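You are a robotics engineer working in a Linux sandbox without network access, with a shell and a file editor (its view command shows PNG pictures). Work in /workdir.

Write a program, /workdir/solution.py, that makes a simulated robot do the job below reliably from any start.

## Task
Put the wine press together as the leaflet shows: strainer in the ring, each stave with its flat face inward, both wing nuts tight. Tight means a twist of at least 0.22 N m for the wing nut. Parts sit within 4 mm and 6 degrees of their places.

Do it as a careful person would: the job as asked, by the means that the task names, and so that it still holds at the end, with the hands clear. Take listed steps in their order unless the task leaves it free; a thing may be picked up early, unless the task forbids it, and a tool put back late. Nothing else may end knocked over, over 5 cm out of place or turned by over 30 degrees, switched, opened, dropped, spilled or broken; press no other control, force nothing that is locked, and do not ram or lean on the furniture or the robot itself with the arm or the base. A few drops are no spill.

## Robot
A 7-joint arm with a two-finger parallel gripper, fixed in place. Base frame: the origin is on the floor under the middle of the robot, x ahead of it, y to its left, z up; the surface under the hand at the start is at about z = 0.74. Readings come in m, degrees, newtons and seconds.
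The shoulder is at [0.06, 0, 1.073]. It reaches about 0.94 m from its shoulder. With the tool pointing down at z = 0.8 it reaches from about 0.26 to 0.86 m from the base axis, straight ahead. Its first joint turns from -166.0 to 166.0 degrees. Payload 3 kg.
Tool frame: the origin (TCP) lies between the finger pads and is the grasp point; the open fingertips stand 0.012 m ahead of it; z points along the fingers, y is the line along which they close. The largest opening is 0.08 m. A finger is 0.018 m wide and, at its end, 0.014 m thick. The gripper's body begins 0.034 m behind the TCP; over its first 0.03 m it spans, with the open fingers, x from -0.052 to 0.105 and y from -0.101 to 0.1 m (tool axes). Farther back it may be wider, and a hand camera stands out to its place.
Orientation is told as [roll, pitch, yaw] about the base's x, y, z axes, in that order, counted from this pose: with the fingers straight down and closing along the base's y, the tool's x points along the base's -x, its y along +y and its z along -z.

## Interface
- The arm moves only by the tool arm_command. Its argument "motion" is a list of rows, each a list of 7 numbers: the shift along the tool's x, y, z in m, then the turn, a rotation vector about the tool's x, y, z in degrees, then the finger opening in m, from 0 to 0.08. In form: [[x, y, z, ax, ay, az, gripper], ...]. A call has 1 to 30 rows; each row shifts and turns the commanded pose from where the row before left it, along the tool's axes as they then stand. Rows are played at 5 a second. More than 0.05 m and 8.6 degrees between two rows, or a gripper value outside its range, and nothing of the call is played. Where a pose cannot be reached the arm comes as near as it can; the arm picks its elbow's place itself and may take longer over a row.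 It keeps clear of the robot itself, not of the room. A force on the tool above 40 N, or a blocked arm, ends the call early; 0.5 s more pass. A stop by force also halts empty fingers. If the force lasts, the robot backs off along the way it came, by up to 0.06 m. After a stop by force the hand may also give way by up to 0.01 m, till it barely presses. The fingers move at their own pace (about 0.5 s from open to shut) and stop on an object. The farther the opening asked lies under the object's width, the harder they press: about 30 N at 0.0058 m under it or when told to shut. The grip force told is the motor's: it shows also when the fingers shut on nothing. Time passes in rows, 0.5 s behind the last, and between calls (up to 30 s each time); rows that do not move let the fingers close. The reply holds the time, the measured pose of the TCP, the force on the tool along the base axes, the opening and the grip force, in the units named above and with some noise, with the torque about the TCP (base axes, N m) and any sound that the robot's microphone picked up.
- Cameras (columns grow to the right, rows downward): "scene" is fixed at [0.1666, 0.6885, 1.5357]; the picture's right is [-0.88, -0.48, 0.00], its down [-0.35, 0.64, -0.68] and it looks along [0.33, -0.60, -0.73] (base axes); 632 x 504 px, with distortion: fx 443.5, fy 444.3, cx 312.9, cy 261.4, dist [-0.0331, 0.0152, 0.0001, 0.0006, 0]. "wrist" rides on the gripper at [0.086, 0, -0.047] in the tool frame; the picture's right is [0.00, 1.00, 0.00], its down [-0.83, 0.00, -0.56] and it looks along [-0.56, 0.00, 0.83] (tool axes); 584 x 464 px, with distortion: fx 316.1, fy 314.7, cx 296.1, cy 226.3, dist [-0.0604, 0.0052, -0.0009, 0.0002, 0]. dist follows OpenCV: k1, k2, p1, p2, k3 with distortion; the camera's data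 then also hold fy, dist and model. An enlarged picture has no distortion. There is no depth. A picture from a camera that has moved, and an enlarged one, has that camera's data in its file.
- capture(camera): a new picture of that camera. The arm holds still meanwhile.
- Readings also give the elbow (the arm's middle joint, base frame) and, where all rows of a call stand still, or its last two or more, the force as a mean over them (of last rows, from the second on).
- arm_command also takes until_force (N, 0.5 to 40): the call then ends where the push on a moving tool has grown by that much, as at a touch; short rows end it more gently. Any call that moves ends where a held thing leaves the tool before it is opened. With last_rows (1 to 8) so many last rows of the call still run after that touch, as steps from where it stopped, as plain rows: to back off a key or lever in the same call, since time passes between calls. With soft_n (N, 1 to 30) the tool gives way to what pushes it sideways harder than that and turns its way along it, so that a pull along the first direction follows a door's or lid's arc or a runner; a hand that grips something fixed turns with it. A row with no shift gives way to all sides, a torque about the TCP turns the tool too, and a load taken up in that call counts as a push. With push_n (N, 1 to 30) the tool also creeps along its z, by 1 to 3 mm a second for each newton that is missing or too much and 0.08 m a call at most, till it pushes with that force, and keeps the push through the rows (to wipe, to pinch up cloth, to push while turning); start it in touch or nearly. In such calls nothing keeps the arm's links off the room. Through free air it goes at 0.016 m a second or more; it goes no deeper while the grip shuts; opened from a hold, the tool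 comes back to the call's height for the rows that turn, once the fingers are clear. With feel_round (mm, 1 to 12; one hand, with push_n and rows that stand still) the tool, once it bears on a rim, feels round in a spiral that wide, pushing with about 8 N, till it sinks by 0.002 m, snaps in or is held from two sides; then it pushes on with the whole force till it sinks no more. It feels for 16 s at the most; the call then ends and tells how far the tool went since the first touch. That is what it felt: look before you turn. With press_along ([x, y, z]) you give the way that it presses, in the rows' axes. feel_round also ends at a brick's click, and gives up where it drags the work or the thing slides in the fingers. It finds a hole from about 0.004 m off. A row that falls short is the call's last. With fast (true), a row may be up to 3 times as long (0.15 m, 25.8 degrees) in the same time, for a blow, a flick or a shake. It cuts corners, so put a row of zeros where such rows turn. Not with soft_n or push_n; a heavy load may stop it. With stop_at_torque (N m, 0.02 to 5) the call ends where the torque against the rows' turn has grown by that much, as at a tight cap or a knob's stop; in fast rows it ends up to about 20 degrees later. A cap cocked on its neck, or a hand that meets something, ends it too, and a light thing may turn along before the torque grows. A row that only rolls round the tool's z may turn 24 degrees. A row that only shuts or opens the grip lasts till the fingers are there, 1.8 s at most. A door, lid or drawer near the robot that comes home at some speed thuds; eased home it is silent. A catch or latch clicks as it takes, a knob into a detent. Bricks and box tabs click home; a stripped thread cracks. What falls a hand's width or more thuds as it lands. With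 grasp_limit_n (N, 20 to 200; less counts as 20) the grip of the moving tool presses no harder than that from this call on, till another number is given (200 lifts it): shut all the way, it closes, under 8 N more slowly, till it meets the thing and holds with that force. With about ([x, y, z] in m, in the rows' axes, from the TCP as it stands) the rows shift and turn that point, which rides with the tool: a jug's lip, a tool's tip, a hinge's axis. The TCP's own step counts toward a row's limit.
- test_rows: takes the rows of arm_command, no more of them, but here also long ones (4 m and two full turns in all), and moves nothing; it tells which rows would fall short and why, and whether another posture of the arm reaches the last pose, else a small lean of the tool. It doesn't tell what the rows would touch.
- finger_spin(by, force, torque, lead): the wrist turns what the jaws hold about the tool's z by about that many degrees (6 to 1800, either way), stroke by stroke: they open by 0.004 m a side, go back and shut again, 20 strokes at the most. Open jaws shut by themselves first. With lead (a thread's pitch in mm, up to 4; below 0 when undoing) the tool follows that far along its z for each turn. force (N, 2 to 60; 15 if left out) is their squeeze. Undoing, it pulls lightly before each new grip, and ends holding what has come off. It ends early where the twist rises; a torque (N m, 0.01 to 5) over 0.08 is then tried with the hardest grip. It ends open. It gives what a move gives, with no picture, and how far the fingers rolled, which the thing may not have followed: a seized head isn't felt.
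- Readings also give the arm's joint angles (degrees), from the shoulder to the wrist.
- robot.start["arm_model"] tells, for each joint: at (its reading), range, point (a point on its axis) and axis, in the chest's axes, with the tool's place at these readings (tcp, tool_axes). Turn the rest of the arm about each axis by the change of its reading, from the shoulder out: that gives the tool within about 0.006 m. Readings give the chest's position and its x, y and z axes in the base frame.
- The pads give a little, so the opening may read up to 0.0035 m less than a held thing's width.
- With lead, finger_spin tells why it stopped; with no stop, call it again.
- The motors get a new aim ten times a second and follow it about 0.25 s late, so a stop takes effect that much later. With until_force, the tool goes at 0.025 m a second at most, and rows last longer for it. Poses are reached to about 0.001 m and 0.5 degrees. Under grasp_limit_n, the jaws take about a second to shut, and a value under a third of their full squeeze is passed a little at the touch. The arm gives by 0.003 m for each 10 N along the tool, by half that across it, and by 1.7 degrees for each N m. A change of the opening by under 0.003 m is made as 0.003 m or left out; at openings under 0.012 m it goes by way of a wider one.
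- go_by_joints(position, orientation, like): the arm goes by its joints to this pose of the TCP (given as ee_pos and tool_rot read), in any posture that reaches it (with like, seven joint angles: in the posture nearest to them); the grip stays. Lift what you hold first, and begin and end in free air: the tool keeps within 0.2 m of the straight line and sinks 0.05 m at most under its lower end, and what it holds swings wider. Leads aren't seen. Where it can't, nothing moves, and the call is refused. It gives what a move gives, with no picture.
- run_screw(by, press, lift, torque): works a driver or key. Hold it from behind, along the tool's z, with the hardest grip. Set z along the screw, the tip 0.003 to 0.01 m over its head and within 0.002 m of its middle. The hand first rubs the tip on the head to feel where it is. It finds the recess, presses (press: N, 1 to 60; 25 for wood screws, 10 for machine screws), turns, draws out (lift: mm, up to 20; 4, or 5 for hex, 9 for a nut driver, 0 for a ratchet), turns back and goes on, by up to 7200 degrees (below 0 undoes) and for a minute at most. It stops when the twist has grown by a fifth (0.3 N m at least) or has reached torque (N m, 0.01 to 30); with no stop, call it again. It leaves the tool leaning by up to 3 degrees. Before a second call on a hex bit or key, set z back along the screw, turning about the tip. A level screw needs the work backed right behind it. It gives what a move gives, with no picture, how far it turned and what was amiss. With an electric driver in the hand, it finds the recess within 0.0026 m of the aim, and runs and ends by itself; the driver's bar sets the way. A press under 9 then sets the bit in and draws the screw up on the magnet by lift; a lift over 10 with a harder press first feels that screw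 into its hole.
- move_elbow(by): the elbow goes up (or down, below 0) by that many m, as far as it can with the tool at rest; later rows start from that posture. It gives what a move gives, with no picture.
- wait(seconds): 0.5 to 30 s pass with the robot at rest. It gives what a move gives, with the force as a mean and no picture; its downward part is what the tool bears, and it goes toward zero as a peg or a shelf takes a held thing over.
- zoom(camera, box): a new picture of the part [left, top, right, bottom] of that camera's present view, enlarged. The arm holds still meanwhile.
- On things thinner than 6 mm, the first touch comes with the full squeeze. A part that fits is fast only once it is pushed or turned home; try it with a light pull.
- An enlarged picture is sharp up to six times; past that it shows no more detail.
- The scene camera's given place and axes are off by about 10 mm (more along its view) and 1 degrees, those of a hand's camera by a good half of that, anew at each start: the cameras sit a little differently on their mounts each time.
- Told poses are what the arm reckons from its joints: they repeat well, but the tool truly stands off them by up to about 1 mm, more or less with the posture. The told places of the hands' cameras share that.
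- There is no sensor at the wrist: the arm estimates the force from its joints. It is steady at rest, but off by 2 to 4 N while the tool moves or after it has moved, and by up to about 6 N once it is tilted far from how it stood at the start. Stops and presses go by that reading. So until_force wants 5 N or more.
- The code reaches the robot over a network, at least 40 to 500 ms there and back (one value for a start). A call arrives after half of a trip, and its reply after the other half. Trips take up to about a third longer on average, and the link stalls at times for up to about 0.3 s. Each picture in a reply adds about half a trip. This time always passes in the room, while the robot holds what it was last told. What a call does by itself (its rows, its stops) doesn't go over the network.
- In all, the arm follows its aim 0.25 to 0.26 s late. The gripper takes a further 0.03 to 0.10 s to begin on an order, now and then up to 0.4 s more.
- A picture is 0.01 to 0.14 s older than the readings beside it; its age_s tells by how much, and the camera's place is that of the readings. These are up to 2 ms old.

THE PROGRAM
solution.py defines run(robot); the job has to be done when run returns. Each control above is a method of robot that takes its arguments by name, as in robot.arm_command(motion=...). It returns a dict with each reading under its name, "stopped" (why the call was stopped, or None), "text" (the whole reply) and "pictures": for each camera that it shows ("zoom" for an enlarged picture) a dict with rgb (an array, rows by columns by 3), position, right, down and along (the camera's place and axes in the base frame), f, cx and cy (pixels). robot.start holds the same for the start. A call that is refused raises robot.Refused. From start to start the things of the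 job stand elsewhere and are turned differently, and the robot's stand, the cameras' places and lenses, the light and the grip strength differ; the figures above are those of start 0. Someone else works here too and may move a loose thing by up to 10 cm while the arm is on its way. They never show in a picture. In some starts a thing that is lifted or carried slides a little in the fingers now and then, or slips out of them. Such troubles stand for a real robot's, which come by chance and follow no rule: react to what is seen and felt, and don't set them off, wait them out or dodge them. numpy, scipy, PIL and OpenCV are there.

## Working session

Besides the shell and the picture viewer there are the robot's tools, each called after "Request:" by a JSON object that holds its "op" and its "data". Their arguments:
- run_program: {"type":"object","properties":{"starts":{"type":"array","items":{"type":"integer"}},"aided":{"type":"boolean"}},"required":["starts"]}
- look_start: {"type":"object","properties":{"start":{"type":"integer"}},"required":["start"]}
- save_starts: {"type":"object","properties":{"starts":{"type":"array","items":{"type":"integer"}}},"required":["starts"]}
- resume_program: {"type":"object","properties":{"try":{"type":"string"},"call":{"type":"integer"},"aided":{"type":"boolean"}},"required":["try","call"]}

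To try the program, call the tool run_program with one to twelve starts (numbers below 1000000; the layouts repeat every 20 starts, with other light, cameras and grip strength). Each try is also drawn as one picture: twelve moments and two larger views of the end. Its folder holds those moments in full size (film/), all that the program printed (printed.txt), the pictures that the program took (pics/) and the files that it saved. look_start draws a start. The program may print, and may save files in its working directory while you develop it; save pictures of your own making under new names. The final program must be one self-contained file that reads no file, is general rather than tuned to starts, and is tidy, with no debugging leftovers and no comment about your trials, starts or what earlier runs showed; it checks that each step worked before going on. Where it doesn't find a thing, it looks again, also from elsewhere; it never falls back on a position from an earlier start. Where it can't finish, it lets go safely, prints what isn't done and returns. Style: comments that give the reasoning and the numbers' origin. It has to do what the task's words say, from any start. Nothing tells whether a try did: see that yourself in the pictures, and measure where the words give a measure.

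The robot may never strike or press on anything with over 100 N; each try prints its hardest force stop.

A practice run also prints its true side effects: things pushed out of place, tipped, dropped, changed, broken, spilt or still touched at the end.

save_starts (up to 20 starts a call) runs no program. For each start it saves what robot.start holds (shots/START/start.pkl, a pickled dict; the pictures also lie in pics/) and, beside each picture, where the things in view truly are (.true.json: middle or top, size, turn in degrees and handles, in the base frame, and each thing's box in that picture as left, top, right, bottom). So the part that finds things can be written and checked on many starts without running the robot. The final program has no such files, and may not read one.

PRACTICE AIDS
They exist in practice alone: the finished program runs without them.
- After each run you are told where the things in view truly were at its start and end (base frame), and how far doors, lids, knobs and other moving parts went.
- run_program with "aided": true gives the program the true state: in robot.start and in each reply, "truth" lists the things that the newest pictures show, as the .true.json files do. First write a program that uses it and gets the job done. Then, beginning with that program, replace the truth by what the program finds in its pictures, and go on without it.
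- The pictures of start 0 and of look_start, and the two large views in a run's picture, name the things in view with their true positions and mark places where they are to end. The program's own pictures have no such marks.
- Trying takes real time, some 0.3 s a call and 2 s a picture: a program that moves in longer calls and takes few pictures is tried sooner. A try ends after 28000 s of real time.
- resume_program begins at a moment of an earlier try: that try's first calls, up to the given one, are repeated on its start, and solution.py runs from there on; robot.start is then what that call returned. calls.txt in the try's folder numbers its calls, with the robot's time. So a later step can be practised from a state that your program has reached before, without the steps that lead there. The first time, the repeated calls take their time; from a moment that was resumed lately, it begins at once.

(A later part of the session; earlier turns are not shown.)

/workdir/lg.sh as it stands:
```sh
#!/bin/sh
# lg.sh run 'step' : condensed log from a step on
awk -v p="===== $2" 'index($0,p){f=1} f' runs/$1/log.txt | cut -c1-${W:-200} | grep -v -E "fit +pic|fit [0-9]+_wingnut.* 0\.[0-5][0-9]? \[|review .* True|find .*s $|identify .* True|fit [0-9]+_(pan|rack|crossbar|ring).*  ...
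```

```bash
cd /workdir; W=200 ./lg.sh 035_start15 "drawing" | head -60; grep -n "=====" runs/035_start15/log.txt
```

```text
 142.0 ===== drawing the pan into reach 0
 142.0   choose 1.4s cost 0 open 0.000 [[0.66, 34.13, -5.61, 8.28]]
 150.7   feel False left [-0.2 -0.2 -0.1] | p [0.5843 0.4536 0.8015] pol [34. -6.  8.] F [1.6, -0.1, 2.5] T [0.16, 0.31, 0.12] w 0.0 
 155.1   STOP 19 {} | p [0.5337 0.4095 0.805 ] pol [34. -6.  7.] F [16.9, 13.6, 3.9] T [0.18, 0.27, -0.04] w 0.0 
 156.1   choose 0.2s cost 0 open 0.000 [[0.68, 56.8, -28.45, 18.62]]
 160.1   choose 0.3s cost 0 open 0.000 [[0.69, 56.84, -28.46, 18.6]]
 163.0 identify ring 3s False
 163.0 identify ring 3s False
 163.0 identify ring 3s False
 163.0 ===== strainer 0
 163.0   choose 0.8s cost 0 open 0.035 [[0.5, 70.41, 0.0, -0.0], [0.67, 35.7, 0.06, 0.0]]
 168.2   fit 082_strainer pic 29  0.9 [-1.1  4.7  0. ][0. 0. 0.] [[0.5326 0.1732 0.7404] yaw 0.0 lean 0.0]
 173.1   fit 083_strainer pic 30  0.84 [ 0.2  0.9 -0.7][0. 0. 0.] [[0.5329 0.1741 0.7397] yaw 0.0 lean 0.0]
 177.6   grip 0.0 25.0 | p [0.5327 0.1739 0.767 ] pol [70.  0.  0.] F [0.4, 0.1, 3.3] T [-0.1, 0.11, 0.01] w 0.0175 
 179.0 take strainer 12s 
 179.0   choose 0.4s cost 0 open 0.024 [[0.67, 65.72, 0.1, 0.09]]
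 183.6   fit 084_strainer pic 31 HELD 0.96 [ 0.1 -0.5  0.1][ 0.3  0.2 -0. ] [[0.565  0.4351 0.9515] yaw 16.3 lean 0.2]
 183.6   choose 0.3s cost 0 open 0.000 [[0.68, 77.5, -33.19, 7.36]]
 188.1   choose 0.6s cost 0 open 0.024 [[0.67, 65.64, -0.26, 0.09]]
 192.8   fit 089_strainer pic 35 HELD 0.99 [ 0.2  0.3 -0. ][ 0.1 -0.1  0. ] [[0.5645 0.4355 0.9521] yaw 16.3 lean 0.3]
 192.8   choose 0.3s cost 0 open 0.000 [[0.68, 77.49, -33.19, 7.36]]
 197.2   choose 0.6s cost 0 open 0.024 [[0.66, 68.14, -0.3, 0.15]]
 201.7   fit 094_strainer pic 39 HELD 0.97 [-0.4 -0.3 -0.2][ 0.  0. -0.] [[0.5585 0.4321 0.9513] yaw 19.1 lean 0.2]
 201.7   choose 0.3s cost 0 open 0.000 [[0.68, 77.49, -33.19, 7.37]]
 206.1   choose 0.6s cost 0 open 0.024 [[0.66, 68.17, -0.3, 0.14]]
 210.6   fit 099_strainer pic 43 HELD 0.97 [ 0.3  0.1 -0.1][-0.   0.1 -0. ] [[0.5588 0.4333 0.9519] yaw 19.4 lean 0.2]
 210.6   choose 0.3s cost 0 open 0.000 [[0.68, 77.49, -33.19, 7.36]]
 214.6 !! bring the ring is not where it seems to be
 214.6 !! set_in the ring is not where it seems to be
 216.9 recover  2s 
 216.9 ===== strainer 1
 216.9   choose 0.4s cost 0 open 0.024 [[0.66, 68.17, -0.29, 0.06]]
 221.1   fit 104_strainer pic 47 HELD 0.9 [-0.5  1.4 -0.4][2.8 0.  0. ] [[0.5583 0.4338 0.9508] yaw 19.3 lean 3.0]
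 221.1   choose 0.3s cost 0 open 0.000 [[0.68, 77.52, -33.2, 7.35]]
 225.2   choose 0.7s cost 0 open 0.024 [[0.66, 68.16, -2.92, 1.09]]
 229.6   fit 109_strainer pic 51 HELD 0.92 [-0.1  0.  -0.1][ 0.  0. -0.] [[0.5584 0.4325 0.9515] yaw 19.0 lean 0.3]
 229.6   choose 0.3s cost 0 open 0.000 [[0.68, 77.51, -33.2, 7.35]]
 233.7   choose 0.7s cost 0 open 0.024 [[0.66, 68.14, -2.94, 1.1]]
 238.3   fit 114_strainer pic 55 HELD 0.93 [-0.2  0.5  0. ][-0.   0.1 -0. ] [[0.5589 0.4322 0.9517] yaw 19.0 lean 0.1]
 238.3   choose 0.3s cost 0 open 0.000 [[0.68, 77.49, -33.19, 7.36]]
 242.4   choose 0.6s cost 0 open 0.024 [[0.66, 68.2, -2.94, 1.03]]
 246.9   fit 119_strainer pic 59 HELD 0.93 [ 0.  -0.6  0. ][-0.1 -0.   0. ] [[0.5589 0.4314 0.9516] yaw 19.3 lean 0.2]
 246.9   choose 0.3s cost 0 open 0.000 [[0.68, 77.51, -33.2, 7.35]]
 251.1 !! bring the ring is not where it seems to be
 251.1 !! set_in the ring is not where it seems to be
 253.3 recover  2s 
 253.3   choose 0.4s cost 0 open 0.024 [[0.48, 113.96, -2.8, -1.37]]
 257.9   fit 124_strainer pic 63 HELD 0.92 [-0.1  0.   0.2][-0.1 -0.   0. ] [[0.2558 0.4389 0.9512] yaw 90.2 lean 0.4]
 257.9 bring  7s 
 263.4   feel False left [-0.3 -0.1 -0.5] | p [0.2555 0.4388 0.7756] pol [114.  -3.  -1.] F [0.6, 0.2, 0.9] T [-0.04, 0.06, -0.03] w 0.0174 
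 264.4   fit 125_strainer pic 65 HELD 0.95 [-0.2 -0.1  0. ][ 0.1 -0.   0. ] [[0.2554 0.4384 0.7478] yaw 90.2 lean 0.3]
 266.5   feel False left [-0.  -0.3 -2.1] | p [0.2553 0.4391 0.7681] pol [114.  -3.  -1.] F [2.1, 0.3, 4.0] T [0.07, 0.1, -0.05] w 0.0174 
 267.5 set_in  17s 
 269.3   grip 0.03 0.0 | p [0.255  0.439  0.7669] pol [114.  -3.  -1.] F [1.1, -0.3, 3.1] T [-0.02, 0.1, 0.02] w 0.0304 
 270.7 let_go  2s 
 270.7   choose 0.2s cost 0 open 0.030 [[0.44, 147.22, -18.41, -28.59]]
 277.8   UNTWIST [ 0.5 -0.1  0.3][-0.1  0.  -0.1] [70.9, -13.9, -2.0, 142.4, -0.7, 51.5, -146.7] | p [0.2207 0.4128 1.0181] pol [147.  -0.   0.] F [1.1, -1.1, 1.7] T [0.06, 0.06, 0.07] w 0.0304 
 280.6   fit 126_strainer pic 66  0.94 [-0.4 -0.2 -0.8][-0. -0.  0.] [[0.2548 0.4385 0.7396] yaw 90.2 lean 0.3]
 280.6   fit 127_strainer pic 66  0.96 [-0.3 -0.3 -0.8][0. 0. 0.] [[0.2548 0.4385 0.7396] yaw 0.0 lean 0.0]
 280.6 set_down strainer 25s 
1:   0.0 ===== finding the parts 0
106: 102.5 ===== ring 0
130: 142.0 ===== drawing the pan into reach 0
150: 163.0 ===== strainer 0
213: 216.9 ===== strainer 1
289: 280.6 ===== strainer 2
351: 333.3 ===== strainer 3
427: 394.9 ===== strainer 4
491: 458.4 ===== strainer 5
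566: 537.6 ===== strainer 6
```

View /workdir/runs/035_start15/film.png

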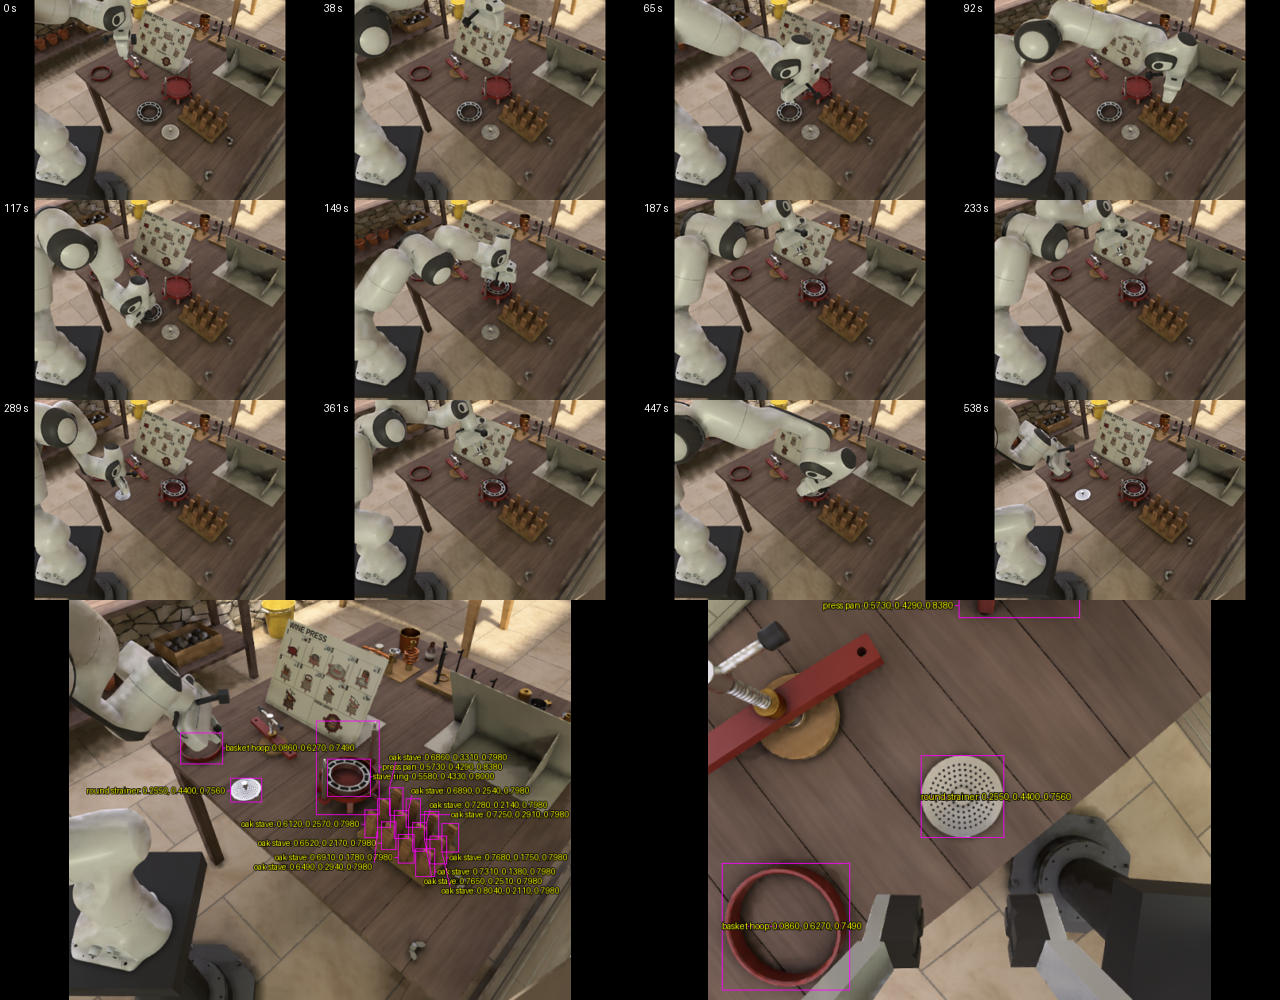

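```bash
cd /workdir; grep -E "=====|fit .*_ring|!!|calibrate" runs/035_start7/log.txt | cut -c1-170 | head -90
```

```text
   0.0 ===== finding the parts 0
  42.4   fit 000_ring pic 5  0.61 [-0.6  0.8 -8.1][ 0.  -0.1 -7.1] [[0.1414 0.5002 0.7319] yaw -7.1 lean 0.1]
  42.4   fit 001_ring pic 5  0.64 [-0.6  0.8 -8.1][-0.  -0.   2.8] [[0.1414 0.5002 0.7319] yaw 12.8 lean 0.0]
  42.4   fit 002_ring pic 5  0.95 [-0.6  0.8 -8.7][ 0.   0.1 -2.4] [[0.1414 0.5002 0.7313] yaw -12.4 lean 0.1]
  42.4   fit 003_ring pic 5  0.56 [-0.7  0.8 -8. ][ 0. -0. -3.] [[0.1415 0.5002 0.732 ] yaw -3.0 lean 0.0]
  42.4   fit 004_ring pic 5  0.63 [-0.7  0.8 -8.1][-0.   0.   2.8] [[0.1415 0.5002 0.7319] yaw 12.8 lean 0.0]
  42.4   fit 005_ring pic 5  0.96 [-0.7  0.8 -8.7][ 0.   0.1 -2.4] [[0.1414 0.5002 0.7313] yaw -12.4 lean 0.1]
  48.7   fit 006_ring pic 6  0.99 [ 4.3 -1.4  2.8][ 0.2 -0.2  0.2] [[0.1458 0.4988 0.7342] yaw -12.2 lean 0.3]
  48.7   fit 007_ring pic 6  0.67 [ 4.1 -1.4  3. ][ 0.1 -0.2 -4.9] [[0.1455 0.4988 0.7344] yaw -7.4 lean 0.3]
  48.7   fit 008_ring pic 6  0.66 [ 4.1 -1.4  3. ][ 0.2 -0.2  4.3] [[0.1455 0.4988 0.7344] yaw -18.1 lean 0.3]
  48.7   fit 009_ring pic 6  0.99 [ 4.2  1.6 -5.8][ 0.2 -0.2  0.2] [[0.1457 0.4988 0.7342] yaw -12.2 lean 0.3]
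  48.7   fit 010_ring pic 6  0.66 [ 4.   1.6 -5.6][ 0.1 -0.2 -5. ] [[0.1455 0.4988 0.7344] yaw -7.4 lean 0.3]
  48.7   fit 011_ring pic 6  0.66 [ 4.   1.6 -5.6][ 0.2 -0.2  5.2] [[0.1455 0.4987 0.7344] yaw -17.2 lean 0.3]
  55.3   fit 012_ring pic 7  0.99 [-0.8 -1.6 -0. ][ 0.2  0.3 -0.2] [[0.1406 0.4986 0.7313] yaw -12.6 lean 0.3]
  55.3   fit 013_ring pic 7  0.63 [-0.8 -1.4  0.6][ 0.2  0.2 -5.2] [[0.1407 0.4988 0.7319] yaw -7.6 lean 0.3]
  55.3   fit 014_ring pic 7  0.61 [-0.8 -1.4  0.5][0.1 0.2 5. ] [[0.1407 0.4988 0.7319] yaw -17.4 lean 0.2]
  55.3   fit 015_ring pic 7  0.99 [-0.9 -1.5 -8.6][ 0.2  0.3 -0.1] [[0.1406 0.4986 0.7314] yaw -12.6 lean 0.4]
  55.3   fit 016_ring pic 7  0.63 [-0.8 -1.4 -8. ][ 0.3  0.2 -5.2] [[0.1407 0.4988 0.732 ] yaw -7.6 lean 0.4]
  55.3   fit 017_ring pic 7  0.62 [-0.9 -1.4 -8. ][0.2 0.3 4.9] [[0.1407 0.4988 0.732 ] yaw -17.5 lean 0.3]
  61.0   fit 018_ring pic 8  0.65 [-2.1  6.4  3.6][0.2 0.  0.2] [[0.1394 0.5066 0.735 ] yaw -12.3 lean 0.2]
  61.0   fit 019_ring pic 8  0.53 [-2.1  6.4  3.6][ 0.2 -0.  -4.9] [[0.1393 0.5065 0.735 ] yaw -7.3 lean 0.2]
  61.0   fit 020_ring pic 8  0.51 [-2.1  6.3  3.7][0.2 0.1 4.4] [[0.1394 0.5065 0.735 ] yaw -18.0 lean 0.2]
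  61.0   fit 021_ring pic 8  0.65 [-2.1  3.4 -5. ][0.2 0.  0.2] [[0.1394 0.5066 0.735 ] yaw -12.2 lean 0.2]
  61.0   fit 022_ring pic 8  0.52 [-2.1  3.3 -5. ][ 0.2 -0.  -4. ] [[0.1394 0.5065 0.735 ] yaw -6.4 lean 0.2]
  61.0   fit 023_ring pic 8  0.52 [-2.1  3.3 -5. ][0.2 0.  5.1] [[0.1394 0.5065 0.735 ] yaw -17.3 lean 0.2]
  66.9   fit 024_ring pic 9  0.71 [-7.5  2.1  2.3][-0.1  0.   0.1] [[0.1339 0.5023 0.7336] yaw -12.3 lean 0.1]
  66.9   fit 025_ring pic 9  0.53 [-7.4  2.   2.4][-0.1  0.1 -4.9] [[0.134  0.5022 0.7337] yaw -7.3 lean 0.2]
  66.9   fit 026_ring pic 9  0.55 [-7.4  2.1  2.3][-0.1  0.   5. ] [[0.134  0.5023 0.7337] yaw -17.4 lean 0.2]
  66.9   fit 027_ring pic 9  0.7 [-4.6 -0.9 -6.3][-0.1  0.   0.1] [[0.1339 0.5023 0.7337] yaw -12.3 lean 0.1]
  66.9   fit 028_ring pic 9  0.53 [-4.5 -0.9 -6.3][-0.1  0.1 -3.7] [[0.134  0.5023 0.7337] yaw -6.1 lean 0.1]
  66.9   fit 029_ring pic 9  0.55 [-4.5 -0.9 -6.3][-0.1  0.   5. ] [[0.134  0.5023 0.7337] yaw -17.4 lean 0.1]
  72.5   fit 030_ring pic 10  0.99 [-5.  -5.5  1.8][-0.  -0.3  0.2] [[0.1365 0.4947 0.7332] yaw -12.2 lean 0.3]
  72.5   fit 031_ring pic 10  0.68 [-4.9 -5.2  2.2][-0.  -0.3 -3.9] [[0.1365 0.495  0.7335] yaw -6.3 lean 0.3]
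  72.5   fit 032_ring pic 10  0.69 [-4.9 -5.2  2.2][ 0.1 -0.3  5.3] [[0.1366 0.495  0.7335] yaw -17.1 lean 0.3]
  72.5   fit 033_ring pic 10  0.99 [-2.  -5.4 -6.8][-0.  -0.3  0.2] [[0.1365 0.4947 0.7332] yaw -12.2 lean 0.3]
  72.5   fit 034_ring pic 10  0.68 [-1.9 -5.1 -6.4][-0.  -0.3 -5. ] [[0.1366 0.495  0.7336] yaw -7.4 lean 0.3]
  72.5   fit 035_ring pic 10  0.68 [-2.  -5.2 -6.4][ 0.1 -0.3  5.4] [[0.1365 0.495  0.7336] yaw -17.1 lean 0.3]
  72.5 !! calibrate the ring was not to be seen from enough sides
  75.0 ===== finding the parts 1
  80.9   fit 036_ring pic 11  0.98 [-2.5  2.  -0.1][-0.  -0.1 -0. ] [[0.1389 0.5022 0.7313] yaw -12.4 lean 0.1]
  80.9   fit 037_ring pic 11  0.63 [-2.5  2.   0.5][ 0.1  0.  -5.2] [[0.139  0.5022 0.7319] yaw -7.6 lean 0.1]
  80.9   fit 038_ring pic 11  0.62 [-2.5  2.   0.5][-0.1 -0.   5. ] [[0.139  0.5022 0.7319] yaw -17.5 lean 0.1]
  80.9   fit 039_ring pic 11  0.97 [ 0.4 -1.  -8.7][-0.  -0.1 -0. ] [[0.1389 0.5022 0.7313] yaw -12.4 lean 0.1]
  80.9   fit 040_ring pic 11  0.61 [ 0.5 -1.  -8.1][ 0.  -0.  -5.1] [[0.139  0.5022 0.7319] yaw -7.6 lean 0.0]
  80.9   fit 041_ring pic 11  0.61 [ 0.4 -1.  -8.1][-0.1 -0.1  5. ] [[0.1389 0.5022 0.7319] yaw -17.5 lean 0.1]
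  89.1   fit 042_ring pic 12  0.99 [ 6.7 -3.5  2.8][ 0.2 -0.2  0.2] [[0.1457 0.4988 0.7341] yaw -12.2 lean 0.3]
  89.1   fit 043_ring pic 12  0.67 [ 6.5 -3.4  3. ][ 0.1 -0.3 -4.9] [[0.1454 0.4988 0.7343] yaw -7.3 lean 0.3]
  89.1   fit 044_ring pic 12  0.62 [ 6.5 -3.5  3. ][ 0.2 -0.2  0.9] [[0.1454 0.4988 0.7343] yaw -21.5 lean 0.3]
  89.1   fit 045_ring pic 12  0.99 [ 3.7 -0.5 -5.9][ 0.2 -0.2  0.2] [[0.1456 0.4988 0.7341] yaw -12.2 lean 0.3]
  89.1   fit 046_ring pic 12  0.67 [ 3.4 -0.4 -5.7][ 0.1 -0.2 -4.9] [[0.1454 0.4988 0.7343] yaw -7.3 lean 0.3]
  89.1   fit 047_ring pic 12  0.68 [ 3.4 -0.5 -5.6][ 0.2 -0.2  5.3] [[0.1453 0.4988 0.7344] yaw -17.1 lean 0.3]
  95.8   fit 048_ring pic 13  0.99 [ 2.1 -3.8 -0.1][ 0.2  0.3 -0.1] [[0.141  0.4984 0.7311] yaw -12.6 lean 0.3]
  95.8   fit 049_ring pic 13  0.6 [ 2.1 -3.7  0.5][ 0.2  0.1 -4.2] [[0.141  0.4986 0.7317] yaw -6.7 lean 0.2]
  95.8   fit 050_ring pic 13  0.62 [ 2.1 -3.7  0.4][0.1 0.2 5. ] [[0.141  0.4986 0.7317] yaw -17.5 lean 0.2]
  95.8   fit 051_ring pic 13  0.99 [-0.9 -0.8 -8.8][ 0.2  0.3 -0.1] [[0.141  0.4984 0.7312] yaw -12.5 lean 0.4]
  95.8   fit 052_ring pic 13  0.63 [-0.9 -0.6 -8.2][ 0.3  0.2 -5.3] [[0.141  0.4986 0.7318] yaw -7.7 lean 0.4]
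  95.8   fit 053_ring pic 13  0.62 [-0.9 -0.7 -8.2][0.2 0.2 4.9] [[0.141  0.4986 0.7318] yaw -17.5 lean 0.3]
 101.4   fit 054_ring pic 14  0.65 [0.3 4.6 3.8][0.2 0.  0.2] [[0.1392 0.5068 0.7351] yaw -12.2 lean 0.2]
 101.4   fit 055_ring pic 14  0.52 [0.3 4.6 3.9][ 0.2 -0.  -4.1] [[0.1392 0.5068 0.7351] yaw -6.5 lean 0.2]
 101.4   fit 056_ring pic 14  0.52 [0.3 4.5 3.9][0.2 0.1 4.5] [[0.1392 0.5068 0.7351] yaw -18.0 lean 0.2]
 101.4   fit 057_ring pic 14  0.61 [ 0.3  4.6 -4.9][ 0.2 -0.   0.4] [[0.1392 0.5068 0.7351] yaw -12.0 lean 0.2]
 101.4   fit 058_ring pic 14  0.52 [ 0.3  4.5 -4.9][ 0.2 -0.  -4.2] [[0.1393 0.5068 0.7351] yaw -6.7 lean 0.2]
 101.4   fit 059_ring pic 14  0.51 [ 0.3  4.5 -4.8][0.2 0.1 4.4] [[0.1392 0.5067 0.7352] yaw -18.0 lean 0.2]
 107.2   fit 060_ring pic 15  0.73 [-5.2 -0.2  2.5][-0.1  0.   0.1] [[0.1337 0.502  0.7337] yaw -12.3 lean 0.1]
 107.2   fit 061_ring pic 15  0.54 [-5.  -0.2  2.6][-0.1  0.  -3.8] [[0.1339 0.5021 0.7338] yaw -6.2 lean 0.1]
 107.2   fit 062_ring pic 15  0.55 [-5.  -0.2  2.5][-0.1  0.   5.1] [[0.1339 0.5021 0.7338] yaw -17.3 lean 0.1]
 107.2   fit 063_ring pic 15  0.71 [-5.1 -0.2 -6.2][-0.1  0.   0.1] [[0.1338 0.502  0.7338] yaw -12.3 lean 0.1]
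 107.2   fit 064_ring pic 15  0.55 [-5.  -0.2 -6.1][-0.1  0.  -3.7] [[0.1339 0.502  0.7339] yaw -6.2 lean 0.1]
 107.2   fit 065_ring pic 15  0.55 [-5.  -0.2 -6.1][-0.1 -0.   5. ] [[0.1339 0.5021 0.7339] yaw -17.4 lean 0.1]
 112.3   fit 066_ring pic 16  1.0 [-2.2 -7.6  1.7][-0.1 -0.3  0.2] [[0.1367 0.4946 0.733 ] yaw -12.3 lean 0.3]
 112.3   fit 067_ring pic 16  0.69 [-2.1 -7.3  2.1][-0.  -0.3 -5. ] [[0.1368 0.4949 0.7334] yaw -7.5 lean 0.3]
 112.3   fit 068_ring pic 16  0.7 [-2.1 -7.3  2.1][ 0.  -0.3  4.2] [[0.1368 0.4949 0.7333] yaw -18.2 lean 0.3]
 112.3   fit 069_ring pic 16  0.99 [-2.2 -4.6 -7. ][-0.  -0.3  0.2] [[0.1367 0.4946 0.733 ] yaw -12.3 lean 0.3]
 112.3   fit 070_ring pic 16  0.68 [-2.2 -4.3 -6.6][-0.  -0.3 -5. ] [[0.1368 0.4949 0.7334] yaw -7.4 lean 0.3]
 112.3   fit 071_ring pic 16  0.68 [-2.2 -4.3 -6.6][ 0.  -0.3  5.3] [[0.1368 0.4949 0.7334] yaw -17.1 lean 0.3]
 112.3 !! calibrate the ring was not to be seen from enough sides
 114.9 ===== finding the parts 2
 119.1   fit 072_ring pic 17  1.0 [-1.2 -1.4 -0.2][-0.1 -0.2 -0. ] [[0.1377 0.5009 0.7311] yaw -12.4 lean 0.2]
 119.1   fit 073_ring pic 17  0.61 [-1.2 -1.3  0.5][ 0.1  0.1 -5.3] [[0.1377 0.5009 0.7318] yaw -7.7 lean 0.1]
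 119.1   fit 074_ring pic 17  0.6 [-1.2 -1.4  0.5][-0.1  0.   5.1] [[0.1377 0.5009 0.7318] yaw -17.3 lean 0.1]
 119.1   fit 075_ring pic 17  0.99 [-1.2 -1.4 -8.9][-0.1 -0.2 -0. ] [[0.1377 0.5009 0.7311] yaw -12.4 lean 0.2]
 119.1   fit 076_ring pic 17  0.61 [-1.2 -1.3 -8.2][ 0.1  0.2 -5.3] [[0.1377 0.5009 0.7318] yaw -7.7 lean 0.2]
 119.1   fit 077_ring pic 17  0.6 [-1.2 -1.4 -8.2][-0.1  0.   5.1] [[0.1377 0.5009 0.7318] yaw -17.3 lean 0.1]
 129.6   fit 078_ring pic 18  0.99 [ 8.1 -2.2  3.1][ 0.2 -0.2  0.2] [[0.1458 0.4987 0.7342] yaw -12.2 lean 0.3]
 129.6   fit 079_ring pic 18  0.67 [ 7.9 -2.2  3.3][ 0.1 -0.3 -5. ] [[0.1455 0.4987 0.7344] yaw -7.4 lean 0.3]
 129.6   fit 080_ring pic 18  0.68 [ 7.8 -2.2  3.4][ 0.2 -0.2  5.3] [[0.1455 0.4987 0.7344] yaw -17.2 lean 0.3]
 129.6   fit 081_ring pic 18  0.99 [ 5.1  0.8 -5.8][ 0.2 -0.2  0.2] [[0.1458 0.4987 0.7342] yaw -12.2 lean 0.3]
 129.6   fit 082_ring pic 18  0.66 [ 4.8  0.8 -5.6][ 0.1 -0.3 -4.8] [[0.1455 0.4987 0.7344] yaw -7.3 lean 0.3]
 129.6   fit 083_ring pic 18  0.68 [ 4.8  0.8 -5.5][ 0.2 -0.2  5.3] [[0.1455 0.4987 0.7345] yaw -17.2 lean 0.3]
 136.3   fit 084_ring pic 19  0.99 [ 3.2 -2.2  0.2][ 0.2  0.3 -0.1] [[0.1409 0.4986 0.7313] yaw -12.6 lean 0.4]
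```

```bash
cd /workdir; grep -E "=====|!!|SOUND|STOP|scan|identify stave|set_down" runs/035_start8/log.txt | cut -c1-220 | head -120
```

```text
   0.0 ===== finding the parts 0
  99.4 ===== ring 0
 141.2 ===== drawing the pan into reach 0
 141.2 ===== strainer 0
 164.4   STOP 15 {} | p [0.4577 0.2565 0.9785] pol [-56.  -0.   0.] F [1.2, 1.5, 0.6] T [-0.4, 0.14, -0.05] w 0.0 stopped in row 9: the held thing left the tool; th
 164.4   SOUND ['heard: thud']
 164.4 !! bring the arm did not get to its aim (stopped in row 9: the held thing left the tool; the commanded pose is now the measured one)
 164.4 !! set_in the arm did not get to its aim (stopped in row 9: the held thing left the tool; the commanded pose is now the measured one)
 166.4 ===== strainer 1
 215.9 ===== stave 1 0
 237.2   STOP 18 {} | p [0.7358 0.2819 0.978 ] pol [-53.  -0.  -0.] F [-0.2, 1.3, 1.6] T [-0.28, 0.02, 0.08] w 0.0 stopped in row 4: the held thing left the tool; th
 237.2 !! bring the arm did not get to its aim (stopped in row 4: the held thing left the tool; the commanded pose is now the measured one)
 237.2 !! set_in the arm did not get to its aim (stopped in row 4: the held thing left the tool; the commanded pose is now the measured one)
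 239.2 ===== stave 1 1
 258.0 scan stave 35s 
 297.9 identify stave 23s True
 297.9 identify stave 23s True
 323.1 identify stave 11s True
 323.1 identify stave 11s True
 348.4 identify stave 12s True
 348.4 identify stave 12s True
 365.2 !! take the hand met something on its way to the stave
 365.2 !! set_down the hand met something on its way to the stave
 367.5 ===== stave 1 2
 409.4 ===== stave 2 0
 409.4 !! choose no pose of the hand is both in reach and clear
 409.4 !! take no pose of the hand is both in reach and clear
 422.6 !! take the stave is no longer where it was
 422.6 !! set_down the stave is no longer where it was
 425.3 ===== stave 2 1
 470.1 ===== stave 3 0
 514.2 ===== stave 4 0
 563.6 ===== stave 5 0
 608.9 ===== stave 6 0
 667.7 ===== stave 7 0
 731.5 ===== stave 8 0
 786.0 ===== stave 9 0
 826.7 ===== stave 10 0
 872.7 ===== stave 11 0
 908.5 identify stave 11s True
 908.5 identify stave 11s True
 933.4 identify stave 12s True
 933.4 identify stave 12s True
 958.2 identify stave 11s True
 958.2 identify stave 11s True
 958.2 !! take the stave is not where it seems to be
 958.2 !! set_down the stave is not where it seems to be
 961.3 ===== stave 11 1
1004.2 ===== stave 12 0
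1027.5 identify stave 11s False
1027.5 identify stave 11s False
1049.3 scan stave 38s 
1093.9 scan stave 46s 
1134.4 identify stave 20s False
1134.4 identify stave 20s False
1158.7 scan stave 37s 
1202.0 identify stave 22s False
1202.0 identify stave 22s False
1217.4 identify stave 10s False
1217.4 identify stave 10s False
1236.7 identify stave 12s False
1236.7 identify stave 12s False
1268.3 identify stave 15s False
1268.3 identify stave 15s False
1293.1 identify stave 14s False
1293.1 identify stave 14s False
1320.5 identify stave 15s False
1320.5 identify stave 15s False
1351.6 identify stave 14s False
1351.6 identify stave 14s False
1376.2 identify stave 13s False
1376.2 identify stave 13s False
1401.5 identify stave 16s False
1401.5 identify stave 16s False
1436.8 identify stave 18s False
1436.8 identify stave 18s False
1468.3 identify stave 17s False
1468.3 identify stave 17s False
1494.2 identify stave 16s False
1494.2 identify stave 16s False
1532.2 identify stave 19s False
1532.2 identify stave 19s False
1556.7 identify stave 14s False
1556.7 identify stave 14s False
1581.5 identify stave 15s False
1581.5 identify stave 15s False
1611.3 identify stave 15s False
1611.3 identify stave 15s False
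1641.3 identify stave 17s False
1641.3 identify stave 17s False
1664.3 identify stave 17s False
1664.3 identify stave 17s False
1688.0 identify stave 11s False
1688.0 identify stave 11s False
1688.0 !! find the stave is nowhere to be seen
1688.0 !! find the stave is nowhere to be seen
1688.0 !! take the stave is nowhere to be seen
1688.0 !! set_down the stave is nowhere to be seen
1690.8 ===== stave 12 1
1718.2 scan stave 34s 
1760.9 scan stave 40s 
1802.8 scan stave 40s 
1841.3 identify stave 21s False
1841.3 identify stave 21s False
1863.1 identify stave 14s False
1863.1 identify stave 14s False
1882.2 identify stave 12s False
1882.2 identify stave 12s False
1916.1 identify stave 16s False
1916.1 identify stave 16s False
1936.4 identify stave 12s False
1936.4 identify stave 12s False
1963.7 identify stave 15s False
1963.7 identify stave 15s False
1992.7 identify stave 15s False
1992.7 identify stave 15s False
2017.1 identify stave 15s False
2017.1 identify stave 15s False
2042.2 identify stave 15s False
2042.2 identify stave 15s False
```

View /workdir/runs/035_start8/film.png

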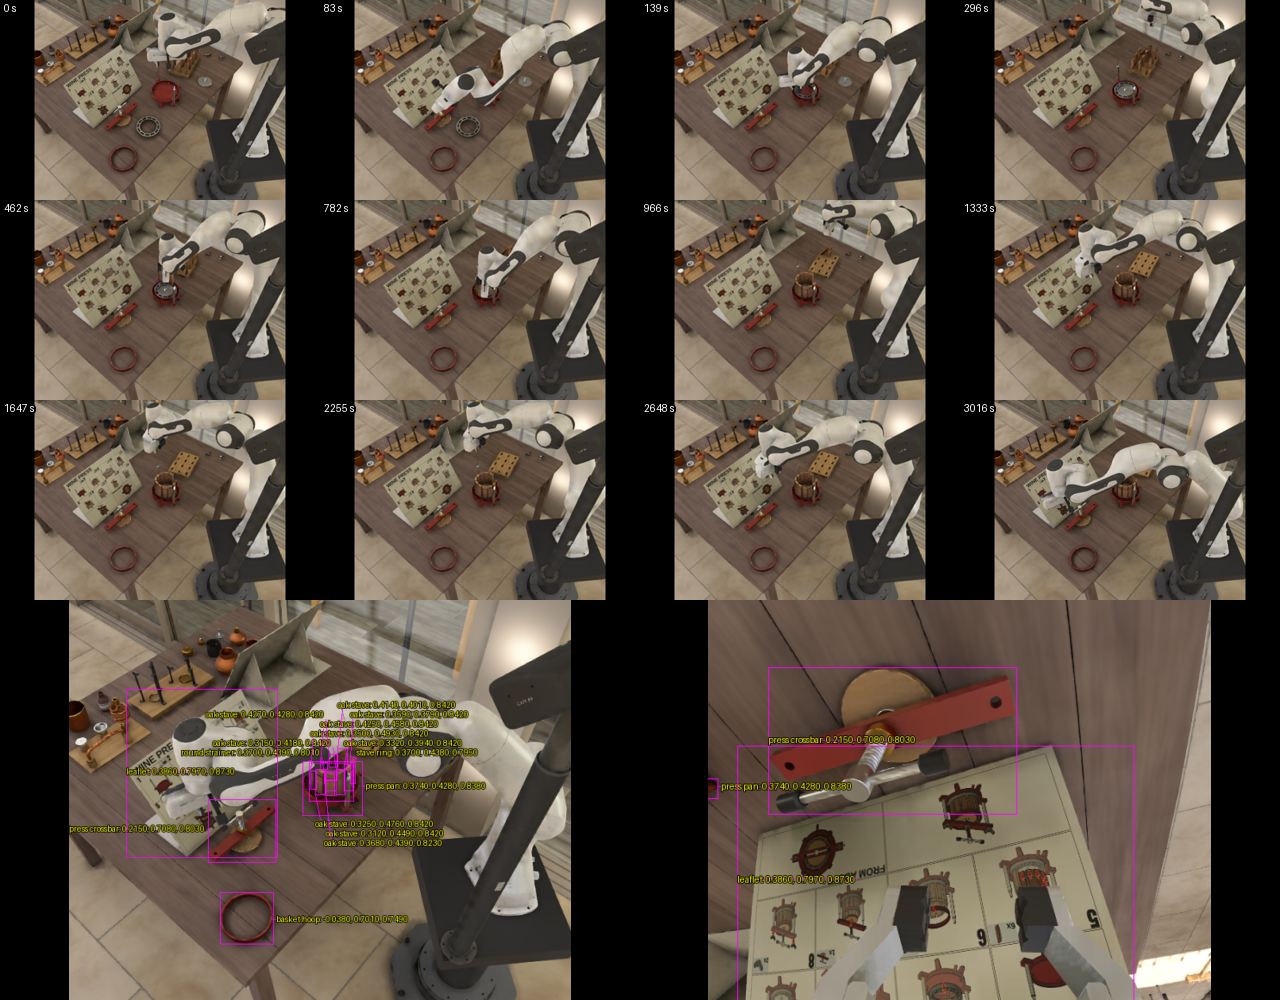

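```bash
cd /workdir; W=210 ./lg.sh 035_start8 "stave 1 0" | awk '$1<480' | grep -v -E "fit [0-9]+_stave.* 0\.[0-4][0-9]? \[" | head -120
```

```text
 215.9 ===== stave 1 0
 215.9   choose 0.6s cost 0 open 0.021 [[0.73, -53.21, -0.0, -0.0], [0.54, 2.55, 0.03, 0.04]]
 221.8   fit 097_stave pic 44  0.93 [-0.1 -1.2 -0.3][ 0.2 -0.  -0.1] [[0.736  0.2836 0.7459] yaw -120.6 lean 0.2]
 226.7   feel False left [-0.2  0.1 -0.2] | p [0.7351 0.2826 0.8681] pol [-53.  -0.  -0.] F [1.7, 2.2, 1.2] T [-0.36, 0.14, 0.21] w 0.0208 
 227.8   fit 098_stave pic 45  0.98 [ 0.8 -0.1 -0.1][0.3 0.2 0.2] [[0.7368 0.2835 0.7458] yaw -120.3 lean 0.5]
 231.7   feel False left [ 0.  -0.5  0.4] | p [0.7353 0.283  0.8324] pol [-53.  -0.  -0.] F [1.1, 0.4, 1.3] T [-0.17, 0.05, 0.03] w 0.0208 
 233.8   grip 0.0 33.2 | p [0.7353 0.2826 0.8327] pol [-53.  -1.  -1.] F [1.0, -0.4, 1.8] T [-0.19, 0.15, 0.0] w 0.0125 
 235.3 take stave 16s 
 235.3   choose 0.5s cost 0 open 0.019 [[0.54, 2.69, 0.02, -0.25]]
 237.2   STOP 18 {} | p [0.7358 0.2819 0.978 ] pol [-53.  -0.  -0.] F [-0.2, 1.3, 1.6] T [-0.28, 0.02, 0.08] w 0.0 stopped in row 4: the held thing left the tool; th
 237.2 !! bring the arm did not get to its aim (stopped in row 4: the held thing left the tool; the commanded pose is now the measured one)
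 237.2 !! set_in the arm did not get to its aim (stopped in row 4: the held thing left the tool; the commanded pose is now the measured one)
 239.2 recover  1s 
 239.2 ===== stave 1 1
 239.2   choose 0.1s cost 15 open 0.000 [[0.66, -0.01, 0.0, 4.0]]
 242.6   choose 0.2s cost 0 open 0.000 [[0.72, -80.7, 4.93, 0.81]]
 246.9   choose 0.4s cost 0 open 0.000 [[0.67, 50.91, 0.0, -0.0]]
 252.5   choose 0.2s cost 0 open 0.000 [[0.81, 166.37, -1.18, -4.86]]
 258.0   fit 099_stave pic 46  0.87 [-5.8 -8.8  0.1][-0.9 -5.4  1.2] [[0.7361 0.2857 0.7567] yaw -120.4 lean 30.6]
 258.0   fit 100_stave pic 46  0.61 [ -3.1   4.2 -16.3][ 3.1  3.5 12.6] [[0.6968 0.2304 0.7454] yaw 57.7 lean 4.6]
 258.0   fit 101_stave pic 46  0.65 [-3.2 -4.9 -1.1][ 0.3  2.8 -0. ] [[0.6802 0.1902 0.7451] yaw 59.6 lean 2.8]
 258.0   fit 102_stave pic 46  0.61 [-3.7 -4.2 -0.2][ 0.7  3.1 -0.4] [[0.6314 0.2193 0.746 ] yaw 59.2 lean 3.2]
 258.0   fit 103_stave pic 46  0.83 [-2.4 -4.1 -1. ][ 0.1 -2.8 -0. ] [[0.7073 0.2359 0.7452] yaw 59.5 lean 2.8]
 258.0   fit 104_stave pic 46  0.81 [-2.5 -4.7 -1. ][ 0.2  2.5 -2. ] [[0.6589 0.2637 0.7452] yaw 57.5 lean 2.5]
 258.0   fit 105_stave pic 46  0.73 [-2.4 -4.3 -1.3][-0.   2.4  1. ] [[0.6108 0.2924 0.7449] yaw 60.5 lean 2.4]
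 258.0   fit 106_stave pic 46  0.75 [-2.9 -5.1 -0.1][ 0.1  3.2 -0.5] [[0.6849 0.3081 0.7461] yaw 59.1 lean 3.2]
 258.0   fit 107_stave pic 46  0.64 [-2.4 -5.4 -1. ][-0.1  2.8 -0.3] [[0.637  0.3361 0.7452] yaw 59.3 lean 2.8]
 258.0 scan stave 35s 
 258.0   choose 10.1s cost 0 open 0.000 [[0.67, -56.79, -4.18, -2.74]]
 287.2   choose 0.2s cost 0 open 0.000 [[0.72, 38.05, -12.33, 15.75]]
 292.3   choose 0.2s cost 0 open 0.000 [[0.76, 132.74, 3.67, 3.39]]
 297.9   fit 108_stave pic 50  0.69 [ 0.6  0.4 -0.2][ 0.2  0.2 -0.2] [[0.7367 0.2862 0.7566] yaw -120.7 lean 30.8]
 297.9   fit 109_stave pic 50  0.7 [-0. -0.  0.][ 0. -0.  0.] [[0.7366 0.2861 0.7566] yaw -120.6 lean 30.8]
 297.9   choose 3.7s cost 0 open 0.034 [[0.7, 38.86, 6.82, -8.38], [0.45, -69.42, 18.72, 7.03]]
 306.1   choose 0.2s cost 0 open 0.034 [[0.67, -57.18, -4.2, -2.71]]
 311.2   choose 0.2s cost 0 open 0.034 [[0.72, 37.7, -12.23, 15.82]]
 317.1   choose 0.2s cost 0 open 0.034 [[0.76, 132.41, 3.69, 3.37]]
 323.1   fit 112_stave pic 55  0.7 [-0.  0.  0.][-0.   0.1 -0.3] [[0.7366 0.2861 0.7566] yaw -120.9 lean 30.9]
 323.1   fit 113_stave pic 55  0.7 [-0.   0.  -0.1][-0. -0. -0.] [[0.7366 0.2861 0.7566] yaw -120.9 lean 30.9]
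 323.1   choose 3.9s cost 0 open 0.034 [[0.7, 38.62, 6.95, -8.35], [0.45, -69.42, 18.72, 7.03]]
 331.4   choose 0.2s cost 0 open 0.034 [[0.67, -57.14, -4.2, -2.71]]
 336.5   choose 0.2s cost 0 open 0.034 [[0.72, 37.74, -12.24, 15.82]]
 342.4   choose 0.2s cost 0 open 0.034 [[0.76, 132.45, 3.69, 3.37]]
 348.4   fit 116_stave pic 60  0.76 [-0.1 -0.6  1. ][ 0.1 -0.  -1.7] [[0.7365 0.2855 0.7575] yaw -122.9 lean 30.8]
 348.4   fit 117_stave pic 60  0.76 [ 0.  0. -0.][-0.  0.  0.] [[0.7365 0.2855 0.7575] yaw -122.9 lean 30.8]
 348.4   choose 3.0s cost 0 open 0.034 [[0.7, 37.0, 1.3, -0.04], [0.45, -69.06, 28.02, 10.72]]
 356.0   fit 119_stave pic 64  0.67 [ 0.4  4.1 -0.1][-0.8 -0.5  1.9] [[0.7369 0.2897 0.7574] yaw -120.7 lean 30.4]
 365.2   feel True left [  0.    0.1 -14.9] | p [0.7052 0.248  0.8611] pol [38.  1. -1.] F [0.1, 0.0, 3.4] T [-0.28, 0.11, 0.17] w 0.0341 stopped in row 3: the force on the tool changed by
 365.2 !! take the hand met something on its way to the stave
 365.2 !! set_down the hand met something on its way to the stave
 367.5 recover  2s 
 367.5 ===== stave 1 2
 367.5   choose 0.5s cost 0 open 0.021 [[0.7, -56.88, -0.0, -0.0], [0.54, 2.55, 0.03, 0.04]]
 372.8   fit 121_stave pic 67  0.98 [ 0.2 -0.7 -0.2][ 0.2 -0.  -0.1] [[0.688  0.3124 0.7461] yaw -120.6 lean 0.2]
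 377.7   feel False left [ 0.1 -0.3  0.1] | p [0.6867 0.3118 0.8679] pol [-57.  -0.  -0.] F [0.1, 1.3, 2.1] T [-0.2, 0.03, 0.13] w 0.0211 
 378.9   fit 122_stave pic 68  0.93 [ 0.3  0.  -0.3][0.1 0.1 0.4] [[0.6883 0.3125 0.7458] yaw -120.2 lean 0.4]
 382.9   feel False left [-0.6  0.3  0.8] | p [0.6876 0.311  0.832 ] pol [-56.  -0.  -0.] F [-0.6, 0.7, 1.2] T [-0.27, 0.04, 0.02] w 0.0211 
 385.0   grip 0.0 33.0 | p [0.6874 0.3109 0.8323] pol [-56.  -0.  -0.] F [-0.9, 0.3, 1.2] T [-0.34, 0.12, -0.02] w 0.0125 
 386.4 take stave 14s 
 386.4   choose 0.5s cost 0 open 0.019 [[0.54, 2.65, 0.02, -0.19]]
 392.0   fit 123_stave pic 69 HELD 0.94 [-0.2  0.9 -0.5][-0.4  0.7 -0.1] [[0.4129 0.4042 0.9511] yaw -39.2 lean 0.9]
 392.0 bring  11s 
 397.8   feel False left [-0.5 -0.4  0.4] | p [0.4136 0.402  0.899 ] pol [ 3. -1. -1.] F [0.4, 1.5, -0.3] T [-0.52, 0.07, 0.11] w 0.0125 
 398.8   fit 127_stave pic 72 HELD 0.96 [-0.1  0.3  0.5][-0.   0.2 -0.1] [[0.4128 0.4032 0.8126] yaw -38.6 lean 0.2]
 402.6   feel False left [-0.3 -0.2 -1.7] | p [0.4134 0.4015 0.8755] pol [ 3. -1. -0.] F [0.9, 0.0, 4.5] T [-0.39, 0.34, -0.03] w 0.0125 
 403.6   fit 129_stave pic 74 HELD 0.95 [-0.8 -0.5 -0. ][-0.1  0.1 -0. ] [[0.4121 0.4021 0.7889] yaw -38.7 lean 0.5]
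 403.6 set_in  26s 
 406.0   grip 0.019 0.1 | p [0.4132 0.4005 0.8738] pol [ 3. -1. -0.] F [1.1, 1.2, 1.1] T [-0.3, 0.18, 0.0] w 0.0185 
 407.3 let_go  4s 
 409.4   fit 130_stave pic 75  0.97 [-0.3 -0.1 -0.1][0.5 0.  0.2] [[0.4123 0.4026 0.7892] yaw -38.6 lean 0.4]
 409.4   fit 131_stave pic 75  0.96 [-0.4 -0.2 -5.7][0.6 0.  0.3] [[0.4122 0.4025 0.7896] yaw -38.5 lean 0.6]
 409.4 inspect stave 2s (array([-0.0006, -0.0004, -0.0001]), np.float64(0.5063433804492771))
 409.4 ===== stave 2 0
 409.4 !! choose no pose of the hand is both in reach and clear
 409.4 !! take no pose of the hand is both in reach and clear
 409.4   choose 4.5s cost 0 open 0.023 [[0.69, -50.42, 7.71, 6.37], [0.45, 79.63, -9.84, 1.8]]
 418.3   fit 132_stave pic 77  0.5 [-0.2  1.8 -0.2][-0.2  0.5  0.2] [[0.7095 0.2418 0.7461] yaw -120.2 lean 0.5]
 422.6 !! take the stave is no longer where it was
 422.6 !! set_down the stave is no longer where it was
 425.3 recover  1s 
 425.3 ===== stave 2 1
 425.3   choose 0.7s cost 0 open 0.021 [[0.67, -60.89, -0.0, -0.0], [0.56, 31.65, 0.03, 0.04]]
 428.9   fit 135_stave pic 80  0.92 [-0.3 -0.3 -0.3][-0.3 -0.2 -0.4] [[0.6392 0.3412 0.746 ] yaw -120.8 lean 0.3]
 433.9   feel False left [-0.2 -0.2  0.1] | p [0.6394 0.3401 0.8678] pol [-61.   0.   0.] F [0.9, 2.0, 1.4] T [-0.46, 0.15, 0.05] w 0.0226 
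 435.0   fit 136_stave pic 81  0.89 [ 0.8 -0.1 -0.6][0.2 0.2 0.4] [[0.64   0.3411 0.7454] yaw -120.5 lean 0.1]
 439.0   feel False left [ 0.1 -0.1 -0.1] | p [0.6392 0.3399 0.8325] pol [-61.  -0.  -0.] F [0.0, 0.9, 0.8] T [-0.4, -0.09, 0.06] w 0.0226 
 441.1   grip 0.0 33.6 | p [0.6391 0.3399 0.8325] pol [-61.  -0.  -0.] F [0.0, 0.4, 0.9] T [-0.42, -0.06, 0.07] w 0.0125 
 442.3 take stave 17s 
 442.3   choose 0.5s cost 0 open 0.019 [[0.56, 31.42, 0.17, -0.19]]
 448.6   fit 137_stave pic 82 HELD 0.9 [-0.9  1.2  0.2][ 0.3  0.8 -0.1] [[0.4238 0.4303 0.9517] yaw -9.0 lean 0.9]
 448.6 bring  11s 
 456.4   feel False left [ 0.2 -0.3  0.7] | p [0.4254 0.4284 0.8987] pol [31. -1. -1.] F [0.5, 1.1, -0.1] T [-0.11, 0.03, 0.01] w 0.0125 
 462.6   feel False left [-0.2 -0.3 -2. ] | p [0.426  0.4282 0.8762] pol [31. -1. -0.] F [0.3, 0.8, 4.5] T [-0.2, 0.05, 0.01] w 0.0125 
 463.6   fit 145_stave pic 87 HELD 0.51 [-0.   0.   0.2][-0. -0.  0.] [[0.4245 0.4291 0.7894] yaw -9.0 lean 0.3]
 463.6   fit 146_stave pic 87 HELD 0.51 [-0.   0.   0.2][-0. -0.  0.] [[0.4245 0.4291 0.7894] yaw -9.0 lean 0.3]
 463.6 set_in  31s 
 466.6   grip 0.019 0.0 | p [0.4262 0.4281 0.8762] pol [31. -0. -0.] F [0.4, 0.9, -0.1] T [-0.28, 0.02, 0.0] w 0.0185 
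 468.0 let_go  5s 
 470.1   fit 148_stave pic 88  0.94 [-0.3  0.5 -0.1][ 0.7  0.  -0.2] [[0.4241 0.4295 0.7891] yaw -9.3 lean 0.7]
 470.1   fit 149_stave pic 88  0.92 [-0.4  0.  -5.8][ 0.6  0.1 -0.1] [[0.424  0.429  0.7895] yaw -9.2 lean 0.6]
 470.1 inspect stave 2s (array([-0.0003, -0.0002, -0.0001]), np.float64(0.7103912527399793))
 470.1 ===== stave 3 0
 470.1   choose 1.2s cost 18 open 0.018 [[0.66, -54.48, -0.0, -0.0], [0.58, 59.16, 0.03, 0.04]]
 476.4   fit 150_stave pic 90  0.9 [ 0.  -0.7  0.1][ 0.3 -0.  -0.1] [[0.6615 0.2676 0.7463] yaw -120.5 lean 0.3]
```

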